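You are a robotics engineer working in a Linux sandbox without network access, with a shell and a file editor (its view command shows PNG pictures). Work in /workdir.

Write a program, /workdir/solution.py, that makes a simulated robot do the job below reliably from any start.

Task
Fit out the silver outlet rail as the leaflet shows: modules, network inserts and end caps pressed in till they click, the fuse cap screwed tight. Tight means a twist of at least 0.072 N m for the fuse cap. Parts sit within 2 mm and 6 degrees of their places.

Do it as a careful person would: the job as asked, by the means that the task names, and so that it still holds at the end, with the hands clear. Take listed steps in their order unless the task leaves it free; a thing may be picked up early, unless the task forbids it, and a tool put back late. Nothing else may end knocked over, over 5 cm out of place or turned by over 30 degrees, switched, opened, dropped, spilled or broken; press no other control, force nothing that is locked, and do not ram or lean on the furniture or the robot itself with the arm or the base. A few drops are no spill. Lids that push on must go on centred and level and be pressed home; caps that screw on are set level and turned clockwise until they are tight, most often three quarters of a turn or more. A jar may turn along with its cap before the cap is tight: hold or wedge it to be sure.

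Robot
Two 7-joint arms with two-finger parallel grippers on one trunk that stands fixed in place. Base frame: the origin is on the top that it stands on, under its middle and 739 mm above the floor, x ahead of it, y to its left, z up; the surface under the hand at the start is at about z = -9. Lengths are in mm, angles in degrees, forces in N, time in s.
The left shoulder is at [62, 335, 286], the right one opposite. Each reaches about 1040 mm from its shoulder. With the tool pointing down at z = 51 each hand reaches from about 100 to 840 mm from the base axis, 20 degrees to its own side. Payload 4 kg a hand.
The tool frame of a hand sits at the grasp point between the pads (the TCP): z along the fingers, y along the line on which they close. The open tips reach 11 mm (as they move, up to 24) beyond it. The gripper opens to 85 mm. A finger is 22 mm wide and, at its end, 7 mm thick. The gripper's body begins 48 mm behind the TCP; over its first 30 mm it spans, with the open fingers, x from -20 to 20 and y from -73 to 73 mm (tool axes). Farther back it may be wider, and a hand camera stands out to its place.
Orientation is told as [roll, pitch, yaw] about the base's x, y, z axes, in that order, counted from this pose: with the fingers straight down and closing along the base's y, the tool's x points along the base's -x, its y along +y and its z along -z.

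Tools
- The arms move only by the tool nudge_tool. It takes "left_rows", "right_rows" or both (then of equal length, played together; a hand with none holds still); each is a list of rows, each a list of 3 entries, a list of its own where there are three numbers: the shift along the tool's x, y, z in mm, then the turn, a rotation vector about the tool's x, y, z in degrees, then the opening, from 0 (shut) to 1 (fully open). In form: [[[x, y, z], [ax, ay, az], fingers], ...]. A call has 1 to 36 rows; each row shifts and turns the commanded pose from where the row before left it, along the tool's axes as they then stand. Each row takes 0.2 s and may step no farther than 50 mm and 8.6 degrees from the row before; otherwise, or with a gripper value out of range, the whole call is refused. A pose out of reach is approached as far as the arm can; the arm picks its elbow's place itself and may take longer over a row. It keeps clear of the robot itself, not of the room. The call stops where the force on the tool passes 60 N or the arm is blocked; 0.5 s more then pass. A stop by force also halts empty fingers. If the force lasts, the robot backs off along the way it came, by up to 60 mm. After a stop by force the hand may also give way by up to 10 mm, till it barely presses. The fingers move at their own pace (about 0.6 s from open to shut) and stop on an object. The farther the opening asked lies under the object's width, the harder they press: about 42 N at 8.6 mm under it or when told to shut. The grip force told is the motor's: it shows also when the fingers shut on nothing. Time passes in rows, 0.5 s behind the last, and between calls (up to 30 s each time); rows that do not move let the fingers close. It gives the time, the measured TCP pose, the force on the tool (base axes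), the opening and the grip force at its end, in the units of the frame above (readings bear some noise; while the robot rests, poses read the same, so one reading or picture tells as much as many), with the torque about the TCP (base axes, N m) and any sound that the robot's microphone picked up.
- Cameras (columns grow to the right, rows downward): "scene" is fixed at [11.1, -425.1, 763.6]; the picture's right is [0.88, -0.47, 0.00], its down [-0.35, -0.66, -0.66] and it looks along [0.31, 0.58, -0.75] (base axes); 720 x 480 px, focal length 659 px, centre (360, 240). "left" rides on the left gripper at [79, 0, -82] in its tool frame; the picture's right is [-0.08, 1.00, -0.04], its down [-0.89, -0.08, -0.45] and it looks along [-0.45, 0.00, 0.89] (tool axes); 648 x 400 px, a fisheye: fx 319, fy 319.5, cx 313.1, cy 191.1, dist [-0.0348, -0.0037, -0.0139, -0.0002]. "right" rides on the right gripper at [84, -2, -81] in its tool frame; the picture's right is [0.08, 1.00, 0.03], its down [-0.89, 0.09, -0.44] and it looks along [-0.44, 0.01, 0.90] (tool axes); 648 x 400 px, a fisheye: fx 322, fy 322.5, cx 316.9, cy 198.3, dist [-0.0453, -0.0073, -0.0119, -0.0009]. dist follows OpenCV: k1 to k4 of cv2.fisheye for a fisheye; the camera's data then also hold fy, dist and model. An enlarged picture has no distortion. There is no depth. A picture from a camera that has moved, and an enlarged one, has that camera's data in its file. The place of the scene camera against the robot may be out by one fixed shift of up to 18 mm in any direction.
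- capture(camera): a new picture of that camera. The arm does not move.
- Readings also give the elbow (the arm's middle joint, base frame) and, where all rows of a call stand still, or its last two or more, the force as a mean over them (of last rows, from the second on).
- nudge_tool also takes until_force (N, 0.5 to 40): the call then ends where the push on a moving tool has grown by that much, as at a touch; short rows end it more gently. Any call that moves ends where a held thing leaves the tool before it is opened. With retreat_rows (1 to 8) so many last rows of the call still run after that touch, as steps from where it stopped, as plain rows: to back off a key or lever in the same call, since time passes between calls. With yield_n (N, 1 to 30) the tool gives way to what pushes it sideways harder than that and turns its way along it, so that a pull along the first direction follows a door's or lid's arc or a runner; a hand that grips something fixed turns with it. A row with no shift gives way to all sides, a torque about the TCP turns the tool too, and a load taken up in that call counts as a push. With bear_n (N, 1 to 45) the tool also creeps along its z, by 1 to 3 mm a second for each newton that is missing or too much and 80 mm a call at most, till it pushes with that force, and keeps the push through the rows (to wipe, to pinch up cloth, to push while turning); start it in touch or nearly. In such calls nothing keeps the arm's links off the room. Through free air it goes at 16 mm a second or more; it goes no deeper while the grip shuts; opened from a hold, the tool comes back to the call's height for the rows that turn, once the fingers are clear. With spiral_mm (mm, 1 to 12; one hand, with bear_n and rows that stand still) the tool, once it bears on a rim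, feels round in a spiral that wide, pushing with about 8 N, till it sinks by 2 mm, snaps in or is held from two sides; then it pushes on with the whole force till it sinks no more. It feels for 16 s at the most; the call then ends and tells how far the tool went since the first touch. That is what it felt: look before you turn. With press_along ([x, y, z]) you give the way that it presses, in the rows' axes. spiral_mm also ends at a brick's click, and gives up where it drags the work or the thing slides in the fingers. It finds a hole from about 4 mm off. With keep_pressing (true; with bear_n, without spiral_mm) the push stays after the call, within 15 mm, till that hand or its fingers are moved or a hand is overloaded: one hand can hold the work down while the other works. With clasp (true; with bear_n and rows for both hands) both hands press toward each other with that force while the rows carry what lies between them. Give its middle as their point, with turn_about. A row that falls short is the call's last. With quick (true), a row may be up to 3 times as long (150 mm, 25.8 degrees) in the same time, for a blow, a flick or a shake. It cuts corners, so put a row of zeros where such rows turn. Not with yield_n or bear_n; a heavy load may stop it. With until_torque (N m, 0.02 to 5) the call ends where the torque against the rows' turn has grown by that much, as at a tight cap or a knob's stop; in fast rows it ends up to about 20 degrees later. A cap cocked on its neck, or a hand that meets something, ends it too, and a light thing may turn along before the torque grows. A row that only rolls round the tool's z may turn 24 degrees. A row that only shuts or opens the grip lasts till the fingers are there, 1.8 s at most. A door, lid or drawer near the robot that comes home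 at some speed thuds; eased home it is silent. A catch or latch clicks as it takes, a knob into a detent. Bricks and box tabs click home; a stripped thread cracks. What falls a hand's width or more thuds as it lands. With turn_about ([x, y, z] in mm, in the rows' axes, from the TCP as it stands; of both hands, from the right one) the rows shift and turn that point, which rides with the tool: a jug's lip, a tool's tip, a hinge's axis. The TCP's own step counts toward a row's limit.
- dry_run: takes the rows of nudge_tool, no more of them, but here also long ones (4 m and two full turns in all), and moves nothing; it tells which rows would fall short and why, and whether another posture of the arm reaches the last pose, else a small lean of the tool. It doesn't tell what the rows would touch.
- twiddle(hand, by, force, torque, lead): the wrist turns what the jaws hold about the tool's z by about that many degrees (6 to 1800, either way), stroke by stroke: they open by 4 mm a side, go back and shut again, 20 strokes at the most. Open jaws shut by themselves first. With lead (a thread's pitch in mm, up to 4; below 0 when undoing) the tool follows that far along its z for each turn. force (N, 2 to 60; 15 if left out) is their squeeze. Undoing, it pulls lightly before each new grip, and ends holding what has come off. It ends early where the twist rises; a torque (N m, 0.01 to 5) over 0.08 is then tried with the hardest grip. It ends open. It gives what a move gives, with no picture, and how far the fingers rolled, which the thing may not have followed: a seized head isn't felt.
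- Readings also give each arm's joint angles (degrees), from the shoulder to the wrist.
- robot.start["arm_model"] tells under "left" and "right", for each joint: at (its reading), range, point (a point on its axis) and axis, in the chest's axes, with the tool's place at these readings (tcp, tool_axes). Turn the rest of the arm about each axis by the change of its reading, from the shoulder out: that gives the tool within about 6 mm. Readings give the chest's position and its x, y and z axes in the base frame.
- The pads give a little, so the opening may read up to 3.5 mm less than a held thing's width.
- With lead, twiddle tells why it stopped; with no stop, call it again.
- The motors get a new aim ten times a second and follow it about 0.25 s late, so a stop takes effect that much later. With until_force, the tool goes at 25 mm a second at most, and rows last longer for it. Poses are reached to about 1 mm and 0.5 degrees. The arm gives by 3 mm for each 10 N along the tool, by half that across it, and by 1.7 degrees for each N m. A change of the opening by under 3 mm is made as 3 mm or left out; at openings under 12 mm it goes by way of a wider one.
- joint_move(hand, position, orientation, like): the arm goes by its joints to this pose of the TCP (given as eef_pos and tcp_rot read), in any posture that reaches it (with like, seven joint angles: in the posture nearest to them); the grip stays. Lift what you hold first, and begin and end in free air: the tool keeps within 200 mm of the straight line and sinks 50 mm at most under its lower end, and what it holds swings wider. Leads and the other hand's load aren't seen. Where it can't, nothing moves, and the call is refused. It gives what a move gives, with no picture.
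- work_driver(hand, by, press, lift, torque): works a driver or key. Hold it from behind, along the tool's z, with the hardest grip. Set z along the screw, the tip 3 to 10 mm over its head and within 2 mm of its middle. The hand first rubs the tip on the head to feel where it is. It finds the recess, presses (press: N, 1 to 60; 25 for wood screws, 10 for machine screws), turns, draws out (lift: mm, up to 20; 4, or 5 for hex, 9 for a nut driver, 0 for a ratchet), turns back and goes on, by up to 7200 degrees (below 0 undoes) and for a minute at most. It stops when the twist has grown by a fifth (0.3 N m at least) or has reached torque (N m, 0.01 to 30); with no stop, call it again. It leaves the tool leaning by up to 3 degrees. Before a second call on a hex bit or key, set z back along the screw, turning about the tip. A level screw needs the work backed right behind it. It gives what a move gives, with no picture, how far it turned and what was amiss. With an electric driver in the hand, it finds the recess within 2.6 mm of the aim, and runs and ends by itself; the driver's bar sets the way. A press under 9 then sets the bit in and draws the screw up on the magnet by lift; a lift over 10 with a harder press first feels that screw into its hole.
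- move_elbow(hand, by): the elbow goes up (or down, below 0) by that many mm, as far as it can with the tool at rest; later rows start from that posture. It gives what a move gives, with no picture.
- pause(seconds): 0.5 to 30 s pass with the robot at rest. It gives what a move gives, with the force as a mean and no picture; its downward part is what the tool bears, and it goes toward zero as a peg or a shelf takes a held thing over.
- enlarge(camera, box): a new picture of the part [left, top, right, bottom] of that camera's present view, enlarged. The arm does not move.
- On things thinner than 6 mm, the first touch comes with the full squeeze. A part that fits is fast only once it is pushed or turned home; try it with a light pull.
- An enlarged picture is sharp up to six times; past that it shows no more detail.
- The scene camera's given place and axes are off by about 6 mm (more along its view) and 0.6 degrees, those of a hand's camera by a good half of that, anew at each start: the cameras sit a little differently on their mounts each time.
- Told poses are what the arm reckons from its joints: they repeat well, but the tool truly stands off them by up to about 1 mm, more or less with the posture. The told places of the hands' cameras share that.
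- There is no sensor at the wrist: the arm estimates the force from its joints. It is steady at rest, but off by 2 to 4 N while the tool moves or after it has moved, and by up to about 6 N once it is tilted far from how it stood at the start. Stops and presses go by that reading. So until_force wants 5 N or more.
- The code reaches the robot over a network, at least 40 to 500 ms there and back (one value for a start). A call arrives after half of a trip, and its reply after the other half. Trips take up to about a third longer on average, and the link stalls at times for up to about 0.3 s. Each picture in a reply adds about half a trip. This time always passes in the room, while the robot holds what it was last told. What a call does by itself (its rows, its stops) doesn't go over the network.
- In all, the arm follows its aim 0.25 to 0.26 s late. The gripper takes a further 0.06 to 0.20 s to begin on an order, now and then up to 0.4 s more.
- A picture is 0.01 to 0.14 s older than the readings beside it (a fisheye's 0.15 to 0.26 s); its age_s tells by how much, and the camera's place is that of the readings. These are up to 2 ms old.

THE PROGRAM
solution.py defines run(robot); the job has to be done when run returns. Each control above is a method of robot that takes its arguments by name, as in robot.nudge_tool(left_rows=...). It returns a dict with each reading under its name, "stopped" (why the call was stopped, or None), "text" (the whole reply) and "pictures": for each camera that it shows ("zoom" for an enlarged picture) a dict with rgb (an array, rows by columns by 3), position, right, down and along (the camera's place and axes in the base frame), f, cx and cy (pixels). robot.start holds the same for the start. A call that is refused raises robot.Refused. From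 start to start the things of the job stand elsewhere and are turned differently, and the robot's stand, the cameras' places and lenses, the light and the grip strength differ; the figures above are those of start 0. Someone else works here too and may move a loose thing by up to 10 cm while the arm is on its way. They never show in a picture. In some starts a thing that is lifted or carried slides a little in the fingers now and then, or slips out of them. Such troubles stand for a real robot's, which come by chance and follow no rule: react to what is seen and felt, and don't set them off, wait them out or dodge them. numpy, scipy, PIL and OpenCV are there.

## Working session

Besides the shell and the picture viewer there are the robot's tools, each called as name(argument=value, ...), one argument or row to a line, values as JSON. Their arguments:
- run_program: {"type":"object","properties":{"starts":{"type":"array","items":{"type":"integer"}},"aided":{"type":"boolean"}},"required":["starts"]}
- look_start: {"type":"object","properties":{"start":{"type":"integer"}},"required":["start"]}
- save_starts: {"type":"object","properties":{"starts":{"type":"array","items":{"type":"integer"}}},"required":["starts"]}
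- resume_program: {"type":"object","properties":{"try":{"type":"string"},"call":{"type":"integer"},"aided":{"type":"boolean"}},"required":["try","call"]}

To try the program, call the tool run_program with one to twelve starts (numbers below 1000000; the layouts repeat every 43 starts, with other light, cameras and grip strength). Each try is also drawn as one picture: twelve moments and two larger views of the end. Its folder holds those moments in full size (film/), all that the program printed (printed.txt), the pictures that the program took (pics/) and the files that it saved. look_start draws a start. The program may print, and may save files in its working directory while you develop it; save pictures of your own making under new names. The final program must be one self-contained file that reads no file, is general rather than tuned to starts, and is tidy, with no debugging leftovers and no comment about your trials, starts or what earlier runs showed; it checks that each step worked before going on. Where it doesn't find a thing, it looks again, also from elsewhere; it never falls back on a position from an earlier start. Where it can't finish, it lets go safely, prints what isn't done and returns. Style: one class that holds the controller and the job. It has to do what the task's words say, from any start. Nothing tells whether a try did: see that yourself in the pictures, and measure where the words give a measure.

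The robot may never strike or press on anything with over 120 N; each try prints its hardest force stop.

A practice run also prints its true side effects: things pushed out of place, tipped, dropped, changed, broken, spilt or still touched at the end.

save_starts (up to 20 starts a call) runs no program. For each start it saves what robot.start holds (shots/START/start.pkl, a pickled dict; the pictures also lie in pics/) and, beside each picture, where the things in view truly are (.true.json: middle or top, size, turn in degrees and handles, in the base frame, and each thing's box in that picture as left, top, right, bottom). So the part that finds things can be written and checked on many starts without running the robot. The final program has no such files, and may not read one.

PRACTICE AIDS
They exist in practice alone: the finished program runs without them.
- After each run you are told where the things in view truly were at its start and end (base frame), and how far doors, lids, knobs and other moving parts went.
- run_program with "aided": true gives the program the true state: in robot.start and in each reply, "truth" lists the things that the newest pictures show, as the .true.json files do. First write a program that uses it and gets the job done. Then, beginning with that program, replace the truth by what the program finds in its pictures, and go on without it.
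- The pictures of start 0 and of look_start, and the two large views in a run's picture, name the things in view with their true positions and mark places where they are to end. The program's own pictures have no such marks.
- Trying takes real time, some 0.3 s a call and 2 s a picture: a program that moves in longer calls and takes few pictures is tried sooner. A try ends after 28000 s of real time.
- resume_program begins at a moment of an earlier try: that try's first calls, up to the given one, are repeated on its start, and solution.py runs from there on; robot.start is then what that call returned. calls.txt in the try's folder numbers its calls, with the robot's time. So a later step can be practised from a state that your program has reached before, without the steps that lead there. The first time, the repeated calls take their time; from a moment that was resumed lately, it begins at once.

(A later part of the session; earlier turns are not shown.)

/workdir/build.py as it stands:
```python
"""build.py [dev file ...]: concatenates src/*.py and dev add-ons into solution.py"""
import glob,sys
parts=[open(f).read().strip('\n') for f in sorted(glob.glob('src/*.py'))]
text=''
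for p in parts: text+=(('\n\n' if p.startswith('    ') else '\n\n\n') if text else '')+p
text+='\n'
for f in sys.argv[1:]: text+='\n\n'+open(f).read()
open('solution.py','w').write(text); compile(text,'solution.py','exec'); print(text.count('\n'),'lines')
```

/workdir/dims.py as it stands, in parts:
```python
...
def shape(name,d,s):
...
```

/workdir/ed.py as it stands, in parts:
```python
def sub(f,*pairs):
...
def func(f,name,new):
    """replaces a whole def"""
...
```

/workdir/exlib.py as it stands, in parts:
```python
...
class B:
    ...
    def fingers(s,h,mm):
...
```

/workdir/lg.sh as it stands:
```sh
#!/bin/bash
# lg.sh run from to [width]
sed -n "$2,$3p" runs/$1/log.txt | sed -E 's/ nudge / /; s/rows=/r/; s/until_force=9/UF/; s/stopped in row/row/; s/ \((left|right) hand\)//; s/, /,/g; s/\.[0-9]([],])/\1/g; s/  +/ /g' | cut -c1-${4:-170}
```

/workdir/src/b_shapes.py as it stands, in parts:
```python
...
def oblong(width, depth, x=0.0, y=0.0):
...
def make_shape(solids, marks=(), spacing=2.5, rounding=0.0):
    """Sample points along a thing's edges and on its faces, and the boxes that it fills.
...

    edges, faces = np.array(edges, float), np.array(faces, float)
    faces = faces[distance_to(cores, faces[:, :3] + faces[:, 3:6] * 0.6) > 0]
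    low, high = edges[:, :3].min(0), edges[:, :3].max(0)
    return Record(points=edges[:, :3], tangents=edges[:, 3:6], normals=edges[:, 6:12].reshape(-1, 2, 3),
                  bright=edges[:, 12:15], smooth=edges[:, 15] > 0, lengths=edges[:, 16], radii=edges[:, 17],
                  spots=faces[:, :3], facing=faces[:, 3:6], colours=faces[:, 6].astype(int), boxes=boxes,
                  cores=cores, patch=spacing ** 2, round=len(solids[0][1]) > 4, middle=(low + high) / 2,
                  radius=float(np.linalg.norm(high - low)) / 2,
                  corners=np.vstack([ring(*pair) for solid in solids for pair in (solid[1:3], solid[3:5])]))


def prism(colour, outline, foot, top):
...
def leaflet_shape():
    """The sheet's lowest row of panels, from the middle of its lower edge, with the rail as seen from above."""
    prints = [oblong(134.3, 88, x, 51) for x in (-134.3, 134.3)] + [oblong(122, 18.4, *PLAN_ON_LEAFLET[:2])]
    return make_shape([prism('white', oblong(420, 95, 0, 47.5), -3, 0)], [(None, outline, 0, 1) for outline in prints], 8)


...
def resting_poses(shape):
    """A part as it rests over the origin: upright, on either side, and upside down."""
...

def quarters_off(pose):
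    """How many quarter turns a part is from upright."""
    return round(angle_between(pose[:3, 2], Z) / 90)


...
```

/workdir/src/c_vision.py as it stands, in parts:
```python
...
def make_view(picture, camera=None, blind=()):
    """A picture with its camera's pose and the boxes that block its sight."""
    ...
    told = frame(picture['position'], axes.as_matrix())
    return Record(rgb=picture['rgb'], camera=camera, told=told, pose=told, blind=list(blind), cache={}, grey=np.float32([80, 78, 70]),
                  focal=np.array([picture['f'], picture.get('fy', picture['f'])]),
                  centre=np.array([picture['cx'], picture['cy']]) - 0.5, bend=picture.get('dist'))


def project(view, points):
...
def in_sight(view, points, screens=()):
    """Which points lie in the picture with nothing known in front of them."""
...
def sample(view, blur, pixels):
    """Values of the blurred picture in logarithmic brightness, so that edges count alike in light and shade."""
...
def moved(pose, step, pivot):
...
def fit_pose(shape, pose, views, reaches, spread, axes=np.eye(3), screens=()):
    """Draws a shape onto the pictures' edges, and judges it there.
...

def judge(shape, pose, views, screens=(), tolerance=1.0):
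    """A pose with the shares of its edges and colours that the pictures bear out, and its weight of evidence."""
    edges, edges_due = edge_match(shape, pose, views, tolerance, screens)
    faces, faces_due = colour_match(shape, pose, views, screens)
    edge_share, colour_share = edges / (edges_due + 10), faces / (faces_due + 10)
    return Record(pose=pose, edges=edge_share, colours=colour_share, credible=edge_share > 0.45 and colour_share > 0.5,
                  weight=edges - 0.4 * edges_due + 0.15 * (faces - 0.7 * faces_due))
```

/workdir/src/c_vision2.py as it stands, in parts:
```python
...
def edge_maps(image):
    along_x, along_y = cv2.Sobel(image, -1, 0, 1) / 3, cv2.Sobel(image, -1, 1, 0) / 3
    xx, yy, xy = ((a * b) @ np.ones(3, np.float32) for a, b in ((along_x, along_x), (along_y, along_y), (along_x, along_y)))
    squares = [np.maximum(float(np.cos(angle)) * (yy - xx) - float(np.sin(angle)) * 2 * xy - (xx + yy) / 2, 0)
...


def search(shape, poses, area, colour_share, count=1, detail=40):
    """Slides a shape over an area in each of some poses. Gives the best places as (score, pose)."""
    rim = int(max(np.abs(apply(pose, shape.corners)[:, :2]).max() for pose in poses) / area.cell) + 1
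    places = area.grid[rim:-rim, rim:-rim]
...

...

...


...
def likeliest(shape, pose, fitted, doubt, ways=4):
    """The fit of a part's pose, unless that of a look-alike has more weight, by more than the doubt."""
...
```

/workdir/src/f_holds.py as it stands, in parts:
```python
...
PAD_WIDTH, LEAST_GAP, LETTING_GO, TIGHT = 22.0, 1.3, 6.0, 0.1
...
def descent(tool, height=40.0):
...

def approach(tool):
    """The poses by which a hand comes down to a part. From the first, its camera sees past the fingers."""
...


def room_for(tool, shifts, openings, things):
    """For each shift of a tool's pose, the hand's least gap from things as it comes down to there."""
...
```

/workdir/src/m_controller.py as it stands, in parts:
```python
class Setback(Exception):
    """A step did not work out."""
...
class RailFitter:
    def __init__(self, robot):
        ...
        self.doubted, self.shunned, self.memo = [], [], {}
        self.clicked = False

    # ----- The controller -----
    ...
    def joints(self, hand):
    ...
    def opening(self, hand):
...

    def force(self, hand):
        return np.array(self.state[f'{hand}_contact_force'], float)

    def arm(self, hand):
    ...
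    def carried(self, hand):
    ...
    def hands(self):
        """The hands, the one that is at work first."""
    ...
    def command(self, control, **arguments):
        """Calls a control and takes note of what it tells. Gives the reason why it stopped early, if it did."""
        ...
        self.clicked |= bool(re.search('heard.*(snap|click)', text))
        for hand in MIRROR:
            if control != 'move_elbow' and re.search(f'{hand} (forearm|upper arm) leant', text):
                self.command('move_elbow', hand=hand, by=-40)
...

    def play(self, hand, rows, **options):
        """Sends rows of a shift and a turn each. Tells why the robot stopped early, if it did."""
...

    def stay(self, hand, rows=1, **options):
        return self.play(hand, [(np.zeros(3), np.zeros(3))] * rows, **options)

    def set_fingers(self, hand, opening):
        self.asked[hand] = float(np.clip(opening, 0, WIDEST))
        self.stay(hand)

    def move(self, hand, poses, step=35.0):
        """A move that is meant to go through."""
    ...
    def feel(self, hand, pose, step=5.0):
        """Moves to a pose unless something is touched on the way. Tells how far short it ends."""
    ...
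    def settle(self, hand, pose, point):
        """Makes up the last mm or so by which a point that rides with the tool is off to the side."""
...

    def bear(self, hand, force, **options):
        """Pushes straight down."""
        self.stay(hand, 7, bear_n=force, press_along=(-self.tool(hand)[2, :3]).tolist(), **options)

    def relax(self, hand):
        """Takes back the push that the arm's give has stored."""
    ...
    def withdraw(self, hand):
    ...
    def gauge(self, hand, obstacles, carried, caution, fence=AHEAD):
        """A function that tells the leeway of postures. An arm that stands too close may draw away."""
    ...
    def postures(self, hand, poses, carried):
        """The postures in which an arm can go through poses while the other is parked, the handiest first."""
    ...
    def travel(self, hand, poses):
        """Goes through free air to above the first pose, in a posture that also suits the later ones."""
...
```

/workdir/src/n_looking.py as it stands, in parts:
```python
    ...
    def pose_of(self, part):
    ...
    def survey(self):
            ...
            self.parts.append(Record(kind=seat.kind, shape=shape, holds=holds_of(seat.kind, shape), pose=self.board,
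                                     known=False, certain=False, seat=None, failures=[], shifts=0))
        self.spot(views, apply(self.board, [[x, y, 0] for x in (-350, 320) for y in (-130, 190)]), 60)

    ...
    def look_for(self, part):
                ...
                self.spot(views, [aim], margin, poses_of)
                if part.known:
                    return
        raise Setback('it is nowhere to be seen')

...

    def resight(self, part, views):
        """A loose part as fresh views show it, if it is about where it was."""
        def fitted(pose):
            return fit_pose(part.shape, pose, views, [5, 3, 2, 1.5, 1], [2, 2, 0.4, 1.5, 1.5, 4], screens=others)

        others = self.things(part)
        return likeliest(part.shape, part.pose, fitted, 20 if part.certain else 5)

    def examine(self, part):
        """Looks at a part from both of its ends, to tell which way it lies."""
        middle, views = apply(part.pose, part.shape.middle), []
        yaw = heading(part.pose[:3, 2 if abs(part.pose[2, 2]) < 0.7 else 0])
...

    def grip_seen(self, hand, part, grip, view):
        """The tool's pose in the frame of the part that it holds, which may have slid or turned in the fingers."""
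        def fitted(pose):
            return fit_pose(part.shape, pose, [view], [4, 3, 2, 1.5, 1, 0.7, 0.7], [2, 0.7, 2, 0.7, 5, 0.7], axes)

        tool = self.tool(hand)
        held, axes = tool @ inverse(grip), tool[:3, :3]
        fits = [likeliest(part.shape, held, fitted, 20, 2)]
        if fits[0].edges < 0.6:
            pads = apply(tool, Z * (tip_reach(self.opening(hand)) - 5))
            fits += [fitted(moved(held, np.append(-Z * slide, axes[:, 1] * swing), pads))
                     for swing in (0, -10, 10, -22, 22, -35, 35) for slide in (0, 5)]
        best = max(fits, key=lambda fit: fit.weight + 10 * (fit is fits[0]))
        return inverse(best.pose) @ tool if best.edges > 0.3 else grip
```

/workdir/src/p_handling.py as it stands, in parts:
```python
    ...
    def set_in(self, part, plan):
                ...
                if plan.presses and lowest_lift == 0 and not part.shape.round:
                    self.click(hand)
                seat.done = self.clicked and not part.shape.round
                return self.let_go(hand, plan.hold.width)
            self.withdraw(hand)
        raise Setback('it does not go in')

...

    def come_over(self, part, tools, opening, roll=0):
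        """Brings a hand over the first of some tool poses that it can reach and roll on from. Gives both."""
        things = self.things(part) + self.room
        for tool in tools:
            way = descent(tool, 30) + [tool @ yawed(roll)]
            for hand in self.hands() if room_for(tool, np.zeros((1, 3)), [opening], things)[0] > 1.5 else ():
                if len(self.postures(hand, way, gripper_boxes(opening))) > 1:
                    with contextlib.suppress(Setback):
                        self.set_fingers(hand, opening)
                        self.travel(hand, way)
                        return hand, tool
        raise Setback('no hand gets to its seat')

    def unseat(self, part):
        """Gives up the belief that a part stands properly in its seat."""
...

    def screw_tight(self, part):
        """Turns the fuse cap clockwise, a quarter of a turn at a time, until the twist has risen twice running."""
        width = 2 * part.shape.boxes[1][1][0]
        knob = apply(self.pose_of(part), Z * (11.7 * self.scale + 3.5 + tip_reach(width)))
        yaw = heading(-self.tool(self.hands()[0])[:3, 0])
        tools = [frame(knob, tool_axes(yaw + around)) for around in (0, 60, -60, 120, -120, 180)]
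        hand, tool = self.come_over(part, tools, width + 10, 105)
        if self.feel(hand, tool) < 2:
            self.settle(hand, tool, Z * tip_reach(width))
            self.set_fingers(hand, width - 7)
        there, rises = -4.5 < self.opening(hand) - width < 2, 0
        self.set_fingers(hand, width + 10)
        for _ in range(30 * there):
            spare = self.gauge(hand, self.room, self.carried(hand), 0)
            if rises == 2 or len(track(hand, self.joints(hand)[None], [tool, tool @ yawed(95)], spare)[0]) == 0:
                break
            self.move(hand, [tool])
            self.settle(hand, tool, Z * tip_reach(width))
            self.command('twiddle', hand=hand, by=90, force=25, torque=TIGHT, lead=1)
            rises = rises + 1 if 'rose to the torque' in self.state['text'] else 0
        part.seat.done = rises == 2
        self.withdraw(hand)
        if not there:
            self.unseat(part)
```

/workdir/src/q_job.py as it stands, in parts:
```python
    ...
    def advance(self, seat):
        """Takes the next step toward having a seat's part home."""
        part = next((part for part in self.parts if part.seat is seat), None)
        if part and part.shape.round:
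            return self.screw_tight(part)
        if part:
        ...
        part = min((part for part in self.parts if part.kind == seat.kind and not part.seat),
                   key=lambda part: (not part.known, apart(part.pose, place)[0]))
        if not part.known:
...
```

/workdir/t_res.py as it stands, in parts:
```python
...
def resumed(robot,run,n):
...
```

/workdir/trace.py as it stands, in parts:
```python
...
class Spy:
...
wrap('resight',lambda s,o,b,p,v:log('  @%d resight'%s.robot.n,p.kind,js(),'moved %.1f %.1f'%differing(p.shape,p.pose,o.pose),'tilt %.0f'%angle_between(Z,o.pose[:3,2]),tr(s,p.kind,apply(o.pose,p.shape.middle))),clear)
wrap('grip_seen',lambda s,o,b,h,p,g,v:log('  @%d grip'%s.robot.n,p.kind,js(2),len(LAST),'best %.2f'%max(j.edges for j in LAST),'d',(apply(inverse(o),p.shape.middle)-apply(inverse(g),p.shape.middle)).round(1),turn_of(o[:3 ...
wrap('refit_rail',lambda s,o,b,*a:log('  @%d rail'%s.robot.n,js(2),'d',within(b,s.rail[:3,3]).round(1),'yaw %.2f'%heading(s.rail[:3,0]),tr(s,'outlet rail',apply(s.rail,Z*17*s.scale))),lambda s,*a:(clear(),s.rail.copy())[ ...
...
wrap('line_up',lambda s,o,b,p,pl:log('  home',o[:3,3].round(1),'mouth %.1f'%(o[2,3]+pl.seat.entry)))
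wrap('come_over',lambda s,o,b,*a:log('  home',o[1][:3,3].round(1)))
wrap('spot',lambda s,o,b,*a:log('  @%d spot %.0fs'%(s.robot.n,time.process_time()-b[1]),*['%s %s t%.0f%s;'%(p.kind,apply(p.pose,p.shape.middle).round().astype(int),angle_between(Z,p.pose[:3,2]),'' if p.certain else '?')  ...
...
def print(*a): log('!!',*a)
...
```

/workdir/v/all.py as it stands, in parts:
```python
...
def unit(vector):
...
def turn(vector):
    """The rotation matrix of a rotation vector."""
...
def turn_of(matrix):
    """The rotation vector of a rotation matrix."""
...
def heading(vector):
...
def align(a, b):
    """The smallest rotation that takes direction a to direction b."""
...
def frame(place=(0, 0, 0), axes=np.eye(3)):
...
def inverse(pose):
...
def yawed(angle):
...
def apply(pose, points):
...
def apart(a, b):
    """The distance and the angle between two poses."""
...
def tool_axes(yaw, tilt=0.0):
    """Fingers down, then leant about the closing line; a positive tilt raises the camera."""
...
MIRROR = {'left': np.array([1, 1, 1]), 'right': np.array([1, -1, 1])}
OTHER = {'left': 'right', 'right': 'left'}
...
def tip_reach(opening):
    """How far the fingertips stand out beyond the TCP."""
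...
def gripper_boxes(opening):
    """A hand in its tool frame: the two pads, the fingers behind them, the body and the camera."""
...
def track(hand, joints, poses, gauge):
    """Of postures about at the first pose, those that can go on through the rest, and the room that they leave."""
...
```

View /tmp/a.png

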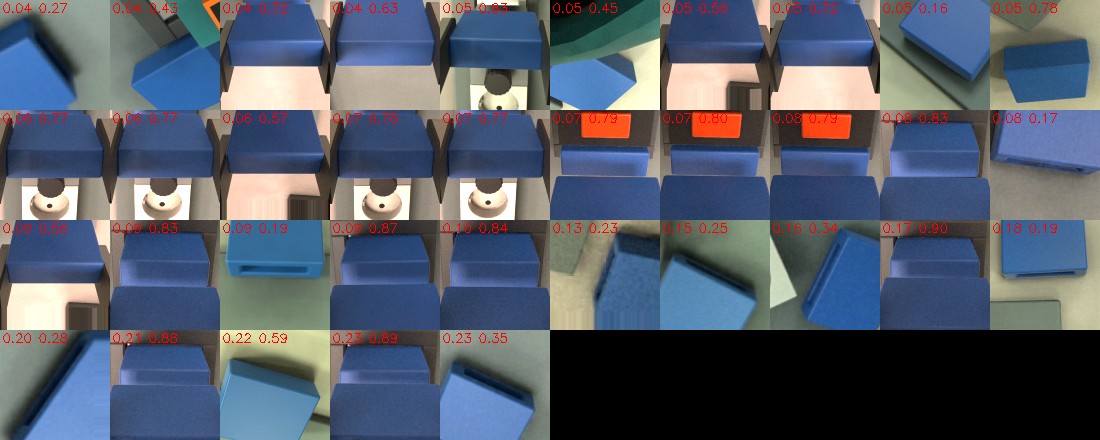

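```bash
cd /workdir && cp -r src src_029 && python - <<'E'
from ed import *
sub('b_shapes.py',"""radius=float(np.linalg.norm(high - low)) / 2,
""","""radius=float(np.linalg.norm(high - low)) / 2, slotted=any(mark[3] < 0 for mark in marks),
""",
"""    return make_shape([prism('white', oblong(420, 95, 0, 47.5), -3, 0)], [(None, outline, 0, 1) for outline in prints], 8)""",
"""    sheet = prism('white', oblong(420, 95, 0, 47.5), -3, 0)
    return make_shape([sheet], [(None, outline, 0, 1) for outline in prints], 8)""",
'''def quarters_off(pose):''','''def levelled(shape, pose):
    """A part's pose made to rest flat, or None if it is too far from that."""
    up, ups = pose[2, :3], [rest[2, :3] for rest in resting_poses(shape)]
    ups = [turn(Z * spin) @ other for other in ups
           for spin in ([heading(up) - heading(other)] if shape.round else [0, 180])]
    spin = turn_of(align(pose[:3, :3] @ max(ups, key=lambda other: other @ up), Z))
    return moved(pose, np.append(np.zeros(3), spin), apply(pose, shape.middle)) if np.linalg.norm(spin) < 6 else None


def quarters_off(pose):''')
sub('c_vision.py',"""    return Record(rgb=picture['rgb'], camera=camera, told=told, pose=told, blind=list(blind), cache={}, grey=np.float32([80, 78, 70]),
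                  focal=np.array(""","""    return Record(rgb=picture['rgb'], camera=camera, told=told, pose=told, blind=list(blind), cache={},
                  grey=np.float32([80, 78, 70]), focal=np.array(""",
'''def judge(shape, pose, views''','''def slot_doubt(shape, pose, views, screens=()):
    """What speaks against an end cap's pose: a sharp step across its top, or none across its slotted underside."""
    doubt = 0.0
    grid = np.stack(np.meshgrid(np.arange(-6, 6.1, 0.5), np.arange(-15, 16, 2), [0]), -1)[:, :, 0]
    for view, sense in itertools.product(views, (-1, 1)):
        points = apply(pose, grid + (1 + sense) * shape.middle)
        facing = sense * pose[:3, 2] @ unit(view.pose[:3, 3] - points.mean((0, 1)))
        if facing > 0.2 and in_sight(view, points[::3, ::6].reshape(-1, 3), screens).all():
            profile = np.median(sample(view, 0.8, project(view, points)).mean(2), 0)
            step = np.ptp(profile[3:] - profile[:-3])
            doubt += 120 * (facing - 0.15) * np.clip(sense * (step - 0.11) / 0.08, 0, 1)
    return doubt


def judge(shape, pose, views''',
"""    edge_share, colour_share =""","""    doubt = slot_doubt(shape, pose, views, screens) if shape.slotted else 0.0
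    edge_share, colour_share =""",
"0.15 * (faces - 0.7 * faces_due))","0.15 * (faces - 0.7 * faces_due) - doubt)")
sub('c_vision2.py',"np.abs(apply(pose, shape.corners)[:, :2]).max() for pose in poses) / area.cell) + 1","np.abs(apply(pose, shape.points)[:, :2]).max() for pose in poses) / area.cell) + 2",
"""    along_x, along_y = cv2.Sobel(image, -1, 0, 1) / 3, cv2.Sobel(image, -1, 1, 0) / 3
    xx, yy, xy = ((a * b) @ np.ones(3, np.float32) for a, b in ((along_x, along_x), (along_y, along_y), (along_x, along_y)))""",
"""    dx, dy = cv2.Sobel(image, -1, 0, 1) / 3, cv2.Sobel(image, -1, 1, 0) / 3
    xx, yy, xy = ((a * b) @ np.ones(3, np.float32) for a, b in ((dx, dx), (dy, dy), (dx, dy)))""")
func('n_looking.py','resight','''
    def resight(self, part, views):
        """A loose part as fresh views show it, if it is about where it was."""
        def fitted(pose):
            flat = levelled(part.shape, pose)
            pose, tilt = (pose, 1.5) if flat is None else (flat, 0.1)
            return fit_pose(part.shape, pose, views, [5, 3, 2, 1.5, 1], [2, 2, 0.4, tilt, tilt, 4], screens=others)

        others = self.things(part)
        return likeliest(part.shape, part.pose, fitted, 20 if part.certain else 5)
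''')
func('n_looking.py','grip_seen','''
    def grip_seen(self, hand, part, grip, view):
        """The tool's pose in the frame of the part that it holds, which may have slid or turned in the fingers."""
        def fitted(pose, spread=(2, 0.7, 2, 0.7, 5, 0.7)):
            return fit_pose(part.shape, pose, [view], [4, 3, 2, 1.5, 1, 0.7, 0.7], spread, axes)

        tool = self.tool(hand)
        held, axes = tool @ inverse(grip), tool[:3, :3]
        fits = [fitted(held, (1, 0.7, 0.7, 0.4, 0.4, 0.4)), likeliest(part.shape, held, fitted, 20, 2)]
        if max(fit.edges for fit in fits) < 0.65:
            pads = apply(tool, Z * (tip_reach(self.opening(hand)) - 5))
            fits += [fitted(moved(held, np.append(-Z * slide, axes[:, 1] * swing), pads))
                     for swing in (0, -10, 10, -22, 22, -35, 35) for slide in (0, 5)]
        best = max(fits, key=lambda fit: fit.weight + (fit is fits[0]) * part.shape.radius * 0.6)
        return inverse(best.pose) @ tool if best.edges > 0.3 else grip
''')
sub('n_looking.py',"known=False, certain=False, seat=None,","known=False, certain=False, missing=False, seat=None,",
"""                if part.known:
                    return
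        raise Setback('it is nowhere""","""                part.missing = not part.known
                if part.known:
                    return
        raise Setback('it is nowhere""")
sub('q_job.py',"key=lambda part: (not part.known, apart(part.pose, place)[0]))","key=lambda part: (part.missing and not part.known, part.known, apart(part.pose, place)[0]))",
'''"""Takes the next step toward having a seat's part home."""''','''"""Takes the next step toward having a seat's part home. A part that has got lost is dealt with first."""''')
sub('m_controller.py',"        self.clicked = False\n","        self.clicked, self.leaning = False, []\n",
"""        for hand in MIRROR:
            if control != 'move_elbow' and re.search(f'{hand} (forearm|upper arm) leant', text):""",
"""        before, self.leaning = self.leaning, re.findall('(left|right) (?:forearm|upper arm) leant', text)
        for hand in MIRROR:
            if hand in self.leaning and hand not in before:""",
'''    def bear(self, hand, force, **options):
        """Pushes straight down."""
        self.stay(hand, 7, bear_n=force, press_along=(-self.tool(hand)[2, :3]).tolist(), **options)
''','''    def bear(self, hand, force, shifts=np.zeros((7, 3)), **options):
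        """Pushes straight down, through some rows of shifts."""
        axes = self.tool(hand)[:3, :3]
        rows = [(shift @ axes, np.zeros(3)) for shift in shifts]
        self.play(hand, rows, bear_n=force, press_along=(-axes[2]).tolist(), **options)
''',
'''    def stay(self, hand, rows=1, **options):
        return self.play(hand, [(np.zeros(3), np.zeros(3))] * rows, **options)

''','',
"        self.stay(hand)\n","        self.play(hand, [np.zeros((2, 3))])\n")
func('p_handling.py','click','''
    def click(self, hand, seat):
        """Presses down harder and harder until a click is heard.

        An end cap catches on the rail's holder where the rail lies against that, so it is rocked across the rail.
        """
        rocking = [(12, 7), (45, 0), (16, 11), (45, 0)] if seat.kind == 'end cap' else []
        for force, sway in [(18, 0), (32, 0), (45, 0)] + rocking:
            steps = np.repeat([1, -1, -1, 1], 8) * sway / 8 if sway else np.zeros(7)
            if not self.clicked:
                self.bear(hand, force, np.outer(steps, self.rail[:3, 1]))
            if not self.clicked and force == 45:
                self.play(hand, [(-1.2 * self.tool(hand)[2, :3], np.zeros(3))] * 2)
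''')
func('p_handling.py','come_over','''
    def come_over(self, part, tools, opening, roll=0):
        """Brings a hand over the first of some tool poses that it can reach and roll on from. Gives both."""
        things = self.things(part) + self.room
        for tool in tools:
            way = descent(tool, 30) + rolling(tool, roll)
            for hand in self.hands() if room_for(tool, np.zeros((1, 3)), [opening], things)[0] > 1.5 else ():
                if len(self.postures(hand, way, gripper_boxes(opening))) > 1:
                    with contextlib.suppress(Setback):
                        self.set_fingers(hand, opening)
                        self.travel(hand, way)
                        return hand, tool
        raise Setback('no hand gets to its seat')
''')
sub('f_holds.py','def approach(tool):','''def rolling(tool, angle):
    return [tool @ yawed(angle * share) for share in (0, 0.5, 1)]


def approach(tool):''')
sub('p_handling.py',"""                    self.click(hand)
""","""                    self.click(hand, seat)
""","""            self.click(hand)
            seat.done = self.clicked or abs(self.tool(hand) - tool)[2, 3] < 0.75 * seat.presses
        self.relax(hand)
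        self.withdraw(hand)
        if not seat.done and (not there or seat.presses > 2):""","""            self.click(hand, seat)
        height = (self.tool(hand) - tool)[2, 3]
        seat.done = self.clicked or abs(height) < 0.75 * min(seat.presses, 3)
        self.relax(hand)
        self.withdraw(hand)
        if not seat.done and (not there or (seat.presses > 2 and not 0 < height < seat.stand)):""")
func('p_handling.py','screw_tight','''
    def screw_tight(self, part):
        """Turns the fuse cap clockwise, a quarter of a turn at a time, until the twist has risen twice running.

        A brisk quarter turn swings the elbow as far as a slow roll of 220 degrees would, so it is put back each time.
        """
        width = 2 * part.shape.boxes[1][1][0]
        knob = apply(self.pose_of(part), Z * (11.7 * self.scale + 3.5 + tip_reach(width)))
        yaw = heading(-self.tool(self.hands()[0])[:3, 0])
        tools = [frame(knob, tool_axes(yaw + around)) for around in (0, 60, -60, 120, -120, 180)]
        hand, tool = self.come_over(part, tools, width + 10, 240)
        if self.feel(hand, tool) < 2:
            self.settle(hand, tool, Z * tip_reach(width))
            self.set_fingers(hand, width - 7)
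        there, rises, level = -4.5 < self.opening(hand) - width < 2, 0, self.elbow_height(hand)
        self.set_fingers(hand, width + 10)
        for _ in range(30 * there):
            self.settle(hand, tool, Z * tip_reach(width))
            self.command('twiddle', hand=hand, by=90, force=25, torque=TIGHT, lead=1)
            rises = rises + 1 if 'rose to the torque' in self.state['text'] else 0
            self.move(hand, [tool])
            if abs(level - self.elbow_height(hand)) > 12:
                self.command('move_elbow', hand=hand, by=level - self.elbow_height(hand))
            spare = self.gauge(hand, self.room + self.arm(OTHER[hand]), self.carried(hand), 0)
            if rises == 2 or len(track(hand, self.joints(hand)[None], rolling(tool, 220), spare)[0]) == 0:
                break
        part.seat.done = rises == 2
        self.withdraw(hand)
        if not there:
            self.unseat(part)
''')
sub('m_controller.py','''    def force(self, hand):''','''    def elbow_height(self, hand):
        return self.state[f'{hand}_elbow'][2]

    def force(self, hand):''')
E
grep -n "self.stay" src/*.py; sed -i "s/p.kind,js(2),len(LAST)/p.kind,js(3),len(LAST)/" trace.py
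cat > t_cap.py <<'E'
def run(robot):
    b=resumed(Spy(robot),'029_start104',590); b.leaning=[]
    b.advance(b.seats[-1]); builtins.print(b.seats[-1].done)
E
python build.py trace.py t_res.py t_cap.py
```

```text
2144 lines
```

resume_program(
  try="029_start104",
  call=590,
)

```text
start 104: the program ran to its end; ended at 1381 s after 10 calls; force stops 0; side effects: none; picture: runs/035_start104/film.png
truly, at the start (base frame, mm): black switch module middle [373.0, -11.0, 17.0], turned 167.0 degrees; grey fuse module middle [498.0, 209.0, 16.0], turned 72.0 degrees; white mains module middle [436.0, 39.0, 19.0], turned 174.0 degrees; white mains module middle [335.0, 74.0, 19.0], turned -122.0 degrees; red backup module middle [358.0, 272.0, 19.0], turned 10.0 degrees; green charger module middle [357.0, 131.0, 19.0], turned -80.0 degrees; yellow video module middle [372.0, 206.0, 19.0], turned -155.0 degrees; teal data module middle [496.0, 125.0, 13.0], turned -179.0 degrees; fuse cap middle [330.0, 10.0, 16.0], turned 33.0 degrees; network insert middle [310.0, -101.0, 11.0], turned 106.0 degrees; blue end cap middle [517.0, 357.0, 7.0], turned -143.0 degrees; network insert middle [420.0, -187.0, 5.0], turned -43.0 degrees; blue end cap middle [192.0, -167.0, 7.0], turned -97.0 degrees; outlet rail leaflet middle [624.0, 61.0, 131.0], turned -99.0 degrees; outlet kit board middle [342.0, 100.0, 6.0], turned -98.0 degrees; outlet rail middle [272.0, 109.0, 19.0], turned -98.0 degrees
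truly, at the end (base frame, mm): black switch module middle [291.0, 235.0, 32.0], turned -98.0 degrees; grey fuse module middle [287.0, 208.0, 30.0], turned 82.0 degrees; white mains module middle [277.0, 131.0, 30.0], turned -97.0 degrees; white mains module middle [282.0, 173.0, 30.0], turned -97.0 degrees; red backup module middle [271.0, 90.0, 30.0], turned 82.0 degrees; green charger module middle [267.0, 55.0, 30.0], turned -98.0 degrees; yellow video module middle [263.0, 28.0, 30.0], turned -98.0 degrees; teal data module middle [258.0, -7.0, 30.0], turned 83.0 degrees; fuse cap middle [287.0, 208.0, 50.0], turned 114.0 degrees; network insert middle [248.0, -5.0, 45.0], turned 82.0 degrees; blue end cap middle [294.0, 260.0, 26.0], turned 82.0 degrees; network insert middle [269.0, -8.0, 45.0], turned 82.0 degrees; blue end cap middle [254.0, -39.0, 26.0], turned -98.0 degrees; outlet rail middle [274.0, 111.0, 19.0], turned -98.0 degrees; outlet kit board middle [342.0, 101.0, 6.0], turned -98.0 degrees; teal t-shirt middle [266.0, -310.0, 39.0], its own corners (two of the hem, then the upper outer ends) [[395.0, -371.0, 0.0], [263.0, -328.0, -1.0], [361.0, -245.0, 1.0], [324.0, -397.0, -1.0]], the middle of its top edge [129.0, -282.0, 7.0], 13% lying open
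True
```

```bash
cd /workdir && ./lg.sh $(ls runs | tail -1) 1 30
```

```text
== @0 end cap 1357s 128MB
#1 1360s set_fingers<come_over r r1 [251,-46,87] [-0,-2,82] F [1,-0,0] op 0.0 
#2 1361s move<travel r r2 [253,-43,98] [0,0,82] F [1,-2,-0] op 0.0 
 home [253.4 -44.1 68. ]
#3 1364s feel<sink r r9 UF [253,-43,73] [0,0,82] F [0,-1,3] op 0.0 ['row 9: touch']
#4 1366s bear<click r r7 bear_n=18 [252,-43,72] [0,-0,82] F [-3,-3,17] op 0.0 
#5 1368s bear<click r r7 bear_n=32 [252,-43,71] [0,-0,82] F [-5,-7,30] op 0.0 
#6 1370s bear<click r r7 bear_n=45 [252,-43,71] [0,-0,82] F [-6,-10,46] op 0.0 
#7 1371s click<press_home r r2 [252,-43,71] [-0,-0,82] F [-6,-11,51] op 0.0 
#8 1379s bear<click r r32 bear_n=12 [250,-43,69] [0,-0,82] F [-7,-2,11] op 0.0 ['heard: snap']
#9 1380s relax<press_home r r2 [253,-44,69] [0,-0,82] F [-0,0,0] op 0.0 
#10 1381s move<withdraw r r2 [252,-44,91] [0,-0,82] F [1,-2,-1] op 0.0 
```

```bash
cd /workdir && python build.py trace.py && df -h . | tail -1
```

```text
2127 lines
/dev/vda        252G  3.6G   78G   5% /
```

run_program(
  starts=[215,216,217,218,219,220,221],
)

```text
start 215: the program ran to its end; ended at 1067 s after 442 calls; force stops 0; side effects: none; picture: runs/036_start215/film.png
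truly, at the start (base frame, mm): black switch module middle [307.0, 76.0, 13.0], turned -56.0 degrees; grey fuse module middle [411.0, 278.0, 10.0], turned -119.0 degrees; white mains module middle [357.0, 2.0, 12.0], turned -73.0 degrees; white mains module middle [422.0, 11.0, 11.0], turned 135.0 degrees; red backup module middle [349.0, 286.0, 12.0], turned -137.0 degrees; green charger module middle [297.0, -63.0, 12.0], turned -88.0 degrees; yellow video module middle [343.0, 174.0, 12.0], turned -54.0 degrees; teal data module middle [383.0, 102.0, 12.0], turned -171.0 degrees; fuse cap middle [441.0, -68.0, 3.0], turned 81.0 degrees; network insert middle [349.0, -108.0, 3.0], turned -55.0 degrees; blue end cap middle [291.0, 221.0, 5.0], turned -13.0 degrees; network insert middle [281.0, -166.0, 3.0], turned -160.0 degrees; blue end cap middle [401.0, -143.0, 16.0], turned 90.0 degrees; outlet rail leaflet middle [570.0, 167.0, 123.0], turned -83.0 degrees; outlet kit board middle [292.0, 45.0, -1.0], turned -86.0 degrees; outlet rail middle [221.0, 41.0, 12.0], turned -86.0 degrees
truly, at the end (base frame, mm): black switch module middle [214.0, 170.0, 24.0], turned -87.0 degrees; grey fuse module middle [216.0, 142.0, 23.0], turned -87.0 degrees; white mains module middle [218.0, 107.0, 24.0], turned -87.0 degrees; white mains module middle [220.0, 65.0, 24.0], turned 93.0 degrees; red backup module middle [223.0, 22.0, 23.0], turned -86.0 degrees; green charger module middle [225.0, -13.0, 23.0], turned -87.0 degrees; yellow video module middle [227.0, -41.0, 23.0], turned -87.0 degrees; teal data module middle [229.0, -77.0, 23.0], turned -86.0 degrees; fuse cap middle [216.0, 142.0, 42.0], turned -33.0 degrees; network insert middle [218.0, -77.0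, 38.0], turned 93.0 degrees; blue end cap middle [213.0, 196.0, 19.0], turned -87.0 degrees; network insert middle [240.0, -76.0, 38.0], turned -86.0 degrees; blue end cap middle [231.0, -109.0, 19.0], turned 93.0 degrees; teal t-shirt middle [298.0, -371.0, 32.0], its own corners (two of the hem, then the upper outer ends) [[436.0, -406.0, -8.0], [298.0, -390.0, -8.0], [379.0, -289.0, -7.0], [372.0, -445.0, -9.0]], the middle of its top edge [157.0, -370.0, 0.0], 13% lying open; clear dome middle [375.0, 977.0, 30.0], turned -86.0 degrees; plant cutting middle [290.0, 972.0, 37.0], turned 124.0 degrees

start 216: the program ran to its end; ended at 1136 s after 500 calls; force stops 0; side effects: none; picture: runs/036_start216/film.png
truly, at the start (base frame, mm): black switch module middle [389.0, 206.0, 20.0], turned 144.0 degrees; grey fuse module middle [505.0, 363.0, 18.0], turned -180.0 degrees; white mains module middle [376.0, 133.0, 18.0], turned -9.0 degrees; white mains module middle [445.0, 68.0, 18.0], turned -116.0 degrees; red backup module middle [422.0, 323.0, 18.0], turned 140.0 degrees; green charger module middle [512.0, 242.0, 18.0], turned -70.0 degrees; yellow video module middle [351.0, 47.0, 18.0], turned -50.0 degrees; teal data module middle [454.0, 170.0, 18.0], turned 146.0 degrees; fuse cap middle [453.0, -10.0, 16.0], turned 108.0 degrees; network insert middle [465.0, 20.0, 9.0], turned -15.0 degrees; blue end cap middle [444.0, 410.0, 10.0], turned 97.0 degrees; network insert middle [403.0, -135.0, 9.0], turned 149.0 degrees; blue end cap middle [303.0, -44.0, 10.0], turned 29.0 degrees; outlet rail leaflet middle [624.0, 50.0, 127.0], turned -105.0 degrees; teal t-shirt middle [237.0, -247.0, 35.0], its own corners (two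 of the hem, then the upper outer ends) [[357.0, -324.0, -4.0], [232.0, -265.0, -4.0], [339.0, -194.0, -3.0], [284.0, -341.0, -5.0]], the middle of its top edge [104.0, -203.0, 4.0], 13% lying open; outlet kit board middle [361.0, 150.0, 4.0], turned -105.0 degrees
truly, at the end (base frame, mm): black switch module middle [321.0, 307.0, 32.0], turned 75.0 degrees; grey fuse module middle [313.0, 277.0, 31.0], turned -105.0 degrees; white mains module middle [303.0, 239.0, 31.0], turned 75.0 degrees; white mains module middle [291.0, 193.0, 31.0], turned -104.0 degrees; red backup module middle [279.0, 147.0, 31.0], turned 75.0 degrees; green charger module middle [269.0, 109.0, 31.0], turned -105.0 degrees; yellow video module middle [261.0, 78.0, 31.0], turned -105.0 degrees; teal data module middle [250.0, 40.0, 31.0], turned 75.0 degrees; fuse cap middle [313.0, 277.0, 52.0], turned 45.0 degrees; network insert middle [262.0, 37.0, 48.0], turned 75.0 degrees; blue end cap middle [328.0, 335.0, 27.0], turned 75.0 degrees; network insert middle [239.0, 43.0, 48.0], turned -104.0 degrees; blue end cap middle [241.0, 5.0, 27.0], turned 75.0 degrees; teal t-shirt middle [237.0, -247.0, 35.0], its own corners (two of the hem, then the upper outer ends) [[357.0, -324.0, -4.0], [232.0, -265.0, -4.0], [339.0, -194.0, -3.0], [284.0, -341.0, -5.0]], the middle of its top edge [104.0, -203.0, 4.0], 13% lying open

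start 217: the program ran to its end; ended at 1100 s after 483 calls; force stops 0; side effects: none; picture: runs/036_start217/film.png
truly, at the start (base frame, mm): black switch module middle [388.0, 14.0, 21.0], turned -34.0 degrees; grey fuse module middle [476.0, 412.0, 17.0], turned -99.0 degrees; white mains module middle [436.0, 151.0, 24.0], turned 10.0 degrees; white mains module middle [472.0, 72.0, 24.0], turned 172.0 degrees; red backup module middle [320.0, 385.0, 24.0], turned 99.0 degrees; green charger module middle [321.0, 308.0, 24.0], turned 24.0 degrees; yellow video module middle [365.0, 196.0, 24.0], turned -42.0 degrees; teal data module middle [343.0, 74.0, 24.0], turned 167.0 degrees; fuse cap middle [456.0, 7.0, 22.0], turned -121.0 degrees; network insert middle [472.0, -62.0, 14.0], turned -163.0 degrees; blue end cap middle [425.0, 322.0, 16.0], turned 24.0 degrees; network insert middle [492.0, -79.0, 14.0], turned -97.0 degrees; blue end cap middle [407.0, -94.0, 16.0], turned 161.0 degrees; outlet rail leaflet middle [622.0, 167.0, 132.0], turned -82.0 degrees; outlet kit board middle [331.0, 124.0, 9.0], turned -82.0 degrees; outlet rail middle [251.0, 113.0, 24.0], turned -82.0 degrees
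truly, at the end (base frame, mm): black switch module middle [231.0, 255.0, 38.0], turned -82.0 degrees; grey fuse module middle [236.0, 224.0, 37.0], turned 98.0 degrees; white mains module middle [241.0, 184.0, 37.0], turned 99.0 degrees; white mains module middle [248.0, 136.0, 37.0], turned 99.0 degrees; red backup module middle [255.0, 88.0, 37.0], turned 99.0 degrees; green charger module middle [261.0, 49.0, 36.0], turned -82.0 degrees; yellow video module middle [266.0, 17.0, 36.0], turned -82.0 degrees; teal data module middle [271.0, -23.0, 36.0], turned 99.0 degrees; fuse cap middle [236.0, 224.0, 58.0], turned 79.0 degrees; network insert middle [259.0, -25.0, 54.0], turned -82.0 degrees; blue end cap middle [227.0, 284.0, 32.0], turned -82.0 degrees; network insert middle [284.0, -21.0, 54.0], turned -80.0 degrees; blue end cap middle [277.0, -59.0, 32.0], turned 98.0 degrees; teal t-shirt middle [371.0, -290.0, 41.0], its own corners (two of the hem, then the upper outer ends) [[512.0, -314.0, 1.0], [374.0, -308.0, 1.0], [445.0, -202.0, 2.0], [452.0, -358.0, 0.0]], the middle of its top edge [232.0, -301.0, 9.0], 13% lying open; rooting pot middle [178.0, 1037.0, 24.0], turned -82.0 degrees; plant cutting middle [253.0, 1048.0, 46.0], turned 128.0 degrees

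start 218: the program ran to its end; ended at 1273 s after 582 calls; force stops 0; side effects: none; picture: runs/036_start218/film.png
truly, at the start (base frame, mm): black switch module middle [344.0, -34.0, 11.0], turned -107.0 degrees; grey fuse module middle [459.0, 331.0, 13.0], turned 74.0 degrees; white mains module middle [398.0, 30.0, 14.0], turned 172.0 degrees; white mains module middle [324.0, 46.0, 14.0], turned -103.0 degrees; red backup module middle [347.0, 277.0, 14.0], turned -104.0 degrees; green charger module middle [391.0, 342.0, 14.0], turned -87.0 degrees; yellow video module middle [402.0, 144.0, 14.0], turned -21.0 degrees; teal data module middle [466.0, 106.0, 7.0], turned 175.0 degrees; fuse cap middle [480.0, -27.0, 4.0], turned 37.0 degrees; network insert middle [346.0, -92.0, 4.0], turned -149.0 degrees; blue end cap middle [419.0, 287.0, 18.0], turned 94.0 degrees; network insert middle [250.0, -169.0, 4.0], turned -84.0 degrees; blue end cap middle [398.0, -151.0, 6.0], turned -5.0 degrees; outlet rail leaflet middle [604.0, 76.0, 123.0], turned -95.0 degrees; outlet kit board middle [313.0, 96.0, 0.0], turned -94.0 degrees; outlet rail middle [237.0, 102.0, 14.0], turned -94.0 degrees
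truly, at the end (base frame, mm): black switch module middle [246.0, 238.0, 27.0], turned -94.0 degrees; grey fuse module middle [244.0, 208.0, 26.0], turned 86.0 degrees; white mains module middle [239.0, 125.0, 27.0], turned 86.0 degrees; white mains module middle [242.0, 170.0, 26.0], turned -94.0 degrees; red backup module middle [236.0, 79.0, 26.0], turned -94.0 degrees; green charger module middle [233.0, 42.0, 26.0], turned -94.0 degrees; yellow video module middle [231.0, 12.0, 26.0], turned -94.0 degrees; teal data module middle [229.0, -26.0, 26.0], turned 86.0 degrees; fuse cap middle [244.0, 207.0, 46.0], turned -55.0 degrees; network insert middle [217.0, -25.0, 42.0], turned -94.0 degrees; blue end cap middle [248.0, 265.0, 22.0], turned 86.0 degrees; network insert middle [240.0, -27.0, 42.0], turned 86.0 degrees; blue end cap middle [226.0, -61.0, 22.0], turned 86.0 degrees; teal t-shirt middle [264.0, -317.0, 32.0], its own corners (two of the hem, then the upper outer ends) [[397.0, -370.0, -8.0], [263.0, -336.0, -8.0], [355.0, -247.0, -6.0], [328.0, -401.0, -8.0]], the middle of its top edge [125.0, -299.0, 0.0], 13% lying open; rooting pot middle [356.0, 1021.0, 15.0], turned -94.0 degrees; plant cutting middle [432.0, 1016.0, 37.0], turned 116.0 degrees

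start 219: the program ran to its end; ended at 1555 s after 657 calls; force stops 0; side effects: none; picture: runs/036_start219/film.png
truly, at the start (base frame, mm): black switch module middle [369.0, -254.0, 10.0], turned 52.0 degrees; grey fuse module middle [407.0, 87.0, 12.0], turned 99.0 degrees; white mains module middle [421.0, -209.0, 12.0], turned -166.0 degrees; white mains module middle [432.0, -68.0, 12.0], turned -57.0 degrees; red backup module middle [325.0, 25.0, 12.0], turned 1.0 degrees; green charger module middle [353.0, -128.0, 12.0], turned -126.0 degrees; yellow video module middle [493.0, 1.0, 6.0], turned 175.0 degrees; teal data module middle [320.0, -197.0, 12.0], turned 152.0 degrees; fuse cap middle [411.0, -324.0, 9.0], turned -93.0 degrees; network insert middle [347.0, -310.0, 3.0], turned 58.0 degrees; blue end cap middle [426.0, 45.0, 16.0], turned 91.0 degrees; network insert middle [309.0, -313.0, 3.0], turned -86.0 degrees; blue end cap middle [413.0, -383.0, 5.0], turned 154.0 degrees; outlet kit board middle [326.0, -150.0, -1.0], turned -92.0 degrees; outlet rail middle [253.0, -148.0, 13.0], turned -92.0 degrees; teal t-shirt middle [294.0, -566.0, 31.0], its own corners (two of the hem, then the upper outer ends) [[429.0, -613.0, -8.0], [293.0, -584.0, -8.0], [382.0, -491.0, -7.0], [361.0, -646.0, -9.0]], the middle of its top edge [154.0, -552.0, -1.0], 13% lying open
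truly, at the end (base frame, mm): black switch module middle [258.0, -19.0, 25.0], turned 88.0 degrees; grey fuse module middle [256.0, -48.0, 24.0], turned 88.0 degrees; white mains module middle [254.0, -128.0, 24.0], turned -92.0 degrees; white mains module middle [255.0, -84.0, 24.0], turned -91.0 degrees; red backup module middle [253.0, -172.0, 24.0], turned 89.0 degrees; green charger module middle [252.0, -208.0, 24.0], turned -92.0 degrees; yellow video module middle [251.0, -237.0, 24.0], turned 88.0 degrees; teal data module middle [250.0, -274.0, 24.0], turned 88.0 degrees; fuse cap middle [256.0, -48.0, 43.0], turned 145.0 degrees; network insert middle [238.0, -273.0, 40.0], turned 88.0 degrees; blue end cap middle [258.0, 7.0, 20.0], turned 88.0 degrees; network insert middle [261.0, -274.0, 40.0], turned 88.0 degrees; blue end cap middle [249.0, -307.0, 20.0], turned 88.0 degrees; teal t-shirt middle [294.0, -566.0, 31.0], its own corners (two of the hem, then the upper outer ends) [[429.0, -613.0, -8.0], [293.0, -584.0, -8.0], [382.0, -491.0, -7.0], [361.0, -646.0, -9.0]], the middle of its top edge [154.0, -552.0, -1.0], 13% lying open; clear dome middle [493.0, 770.0, 30.0], turned -92.0 degrees; plant cutting middle [409.0, 773.0, 36.0], turned 118.0 degrees

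start 220: the program ran to its end; ended at 1022 s after 433 calls; force stops 0; side effects: none; picture: runs/036_start220/film.png
truly, at the start (base frame, mm): black switch module middle [286.0, -221.0, 12.0], turned 51.0 degrees; grey fuse module middle [390.0, 123.0, 14.0], turned 65.0 degrees; white mains module middle [335.0, -50.0, 14.0], turned 27.0 degrees; white mains module middle [408.0, -42.0, 14.0], turned 61.0 degrees; red backup module middle [303.0, 177.0, 14.0], turned 73.0 degrees; green charger module middle [382.0, 27.0, 14.0], turned 65.0 degrees; yellow video module middle [403.0, 223.0, 14.0], turned 79.0 degrees; teal data module middle [453.0, 58.0, 11.0], turned -88.0 degrees; fuse cap middle [386.0, -97.0, 11.0], turned -25.0 degrees; network insert middle [324.0, -181.0, 8.0], turned -22.0 degrees; blue end cap middle [463.0, 151.0, 1.0], turned 16.0 degrees; network insert middle [451.0, -234.0, 5.0], turned -65.0 degrees; blue end cap middle [472.0, -150.0, 4.0], turned 5.0 degrees; outlet rail leaflet middle [613.0, 15.0, 125.0], turned -85.0 degrees; teal t-shirt middle [336.0, -426.0, 33.0], its own corners (two of the hem, then the upper outer ends) [[475.0, -458.0, -6.0], [337.0, -444.0, -7.0], [415.0, -342.0, -5.0], [412.0, -498.0, -7.0]], the middle of its top edge [195.0, -429.0, 1.0], 13% lying open; outlet kit board middle [320.0, -10.0, 1.0], turned -85.0 degrees
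truly, at the end (base frame, mm): black switch module middle [239.0, 116.0, 27.0], turned -85.0 degrees; grey fuse module middle [241.0, 87.0, 25.0], turned 95.0 degrees; white mains module middle [244.0, 51.0, 25.0], turned 95.0 degrees; white mains module middle [248.0, 8.0, 25.0], turned 94.0 degrees; red backup module middle [251.0, -35.0, 25.0], turned 95.0 degrees; green charger module middle [254.0, -71.0, 25.0], turned 95.0 degrees; yellow video module middle [256.0, -99.0, 25.0], turned 95.0 degrees; teal data module middle [259.0, -135.0, 25.0], turned -85.0 degrees; fuse cap middle [241.0, 87.0, 44.0], turned 66.0 degrees; network insert middle [248.0, -136.0, 41.0], turned -85.0 degrees; blue end cap middle [237.0, 142.0, 21.0], turned 95.0 degrees; network insert middle [270.0, -134.0, 41.0], turned -86.0 degrees; blue end cap middle [262.0, -168.0, 21.0], turned -85.0 degrees; teal t-shirt middle [336.0, -426.0, 33.0], its own corners (two of the hem, then the upper outer ends) [[475.0, -458.0, -6.0], [337.0, -444.0, -7.0], [415.0, -342.0, -5.0], [412.0, -498.0, -7.0]], the middle of its top edge [195.0, -429.0, 1.0], 13% lying open; plant cutting middle [297.0, 917.0, 38.0], turned 125.0 degrees; rooting pot middle [222.0, 910.0, 16.0], turned -85.0 degrees

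start 221: the program ran to its end; ended at 1143 s after 448 calls; force stops 0; side effects: none; picture: runs/036_start221/film.png
truly, at the start (base frame, mm): black switch module middle [361.0, 126.0, 17.0], turned -107.0 degrees; grey fuse module middle [405.0, 289.0, 13.0], turned 51.0 degrees; white mains module middle [356.0, -28.0, 15.0], turned -166.0 degrees; white mains module middle [484.0, -16.0, 13.0], turned 12.0 degrees; red backup module middle [392.0, 212.0, 15.0], turned -97.0 degrees; green charger module middle [358.0, -99.0, 15.0], turned 95.0 degrees; yellow video module middle [386.0, 54.0, 15.0], turned 25.0 degrees; teal data module middle [515.0, 91.0, 10.0], turned -171.0 degrees; fuse cap middle [434.0, -110.0, 14.0], turned -97.0 degrees; network insert middle [372.0, -153.0, 7.0], turned 159.0 degrees; blue end cap middle [469.0, 234.0, 8.0], turned -74.0 degrees; network insert middle [424.0, -278.0, 1.0], turned -45.0 degrees; blue end cap middle [435.0, -175.0, 8.0], turned -174.0 degrees; outlet rail leaflet middle [641.0, -44.0, 127.0], turned -97.0 degrees; outlet kit board middle [355.0, 17.0, 3.0], turned -97.0 degrees; outlet rail middle [285.0, 25.0, 16.0], turned -97.0 degrees
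truly, at the end (base frame, mm): black switch module middle [301.0, 149.0, 28.0], turned -97.0 degrees; grey fuse module middle [297.0, 121.0, 27.0], turned 83.0 degrees; white mains module middle [293.0, 87.0, 26.0], turned -97.0 degrees; white mains module middle [288.0, 45.0, 27.0], turned 83.0 degrees; red backup module middle [283.0, 3.0, 27.0], turned -97.0 degrees; green charger module middle [279.0, -32.0, 26.0], turned 83.0 degrees; yellow video module middle [275.0, -59.0, 27.0], turned 83.0 degrees; teal data module middle [271.0, -94.0, 26.0], turned -97.0 degrees; fuse cap middle [297.0, 121.0, 45.0], turned 111.0 degrees; network insert middle [260.0, -93.0, 42.0], turned 83.0 degrees; blue end cap middle [303.0, 174.0, 23.0], turned 83.0 degrees; network insert middle [282.0, -95.0, 42.0], turned 83.0 degrees; blue end cap middle [267.0, -126.0, 23.0], turned 83.0 degrees; teal t-shirt middle [288.0, -394.0, 35.0], its own corners (two of the hem, then the upper outer ends) [[418.0, -453.0, -4.0], [285.0, -413.0, -4.0], [382.0, -328.0, -3.0], [348.0, -480.0, -5.0]], the middle of its top edge [150.0, -369.0, 3.0], 13% lying open
```

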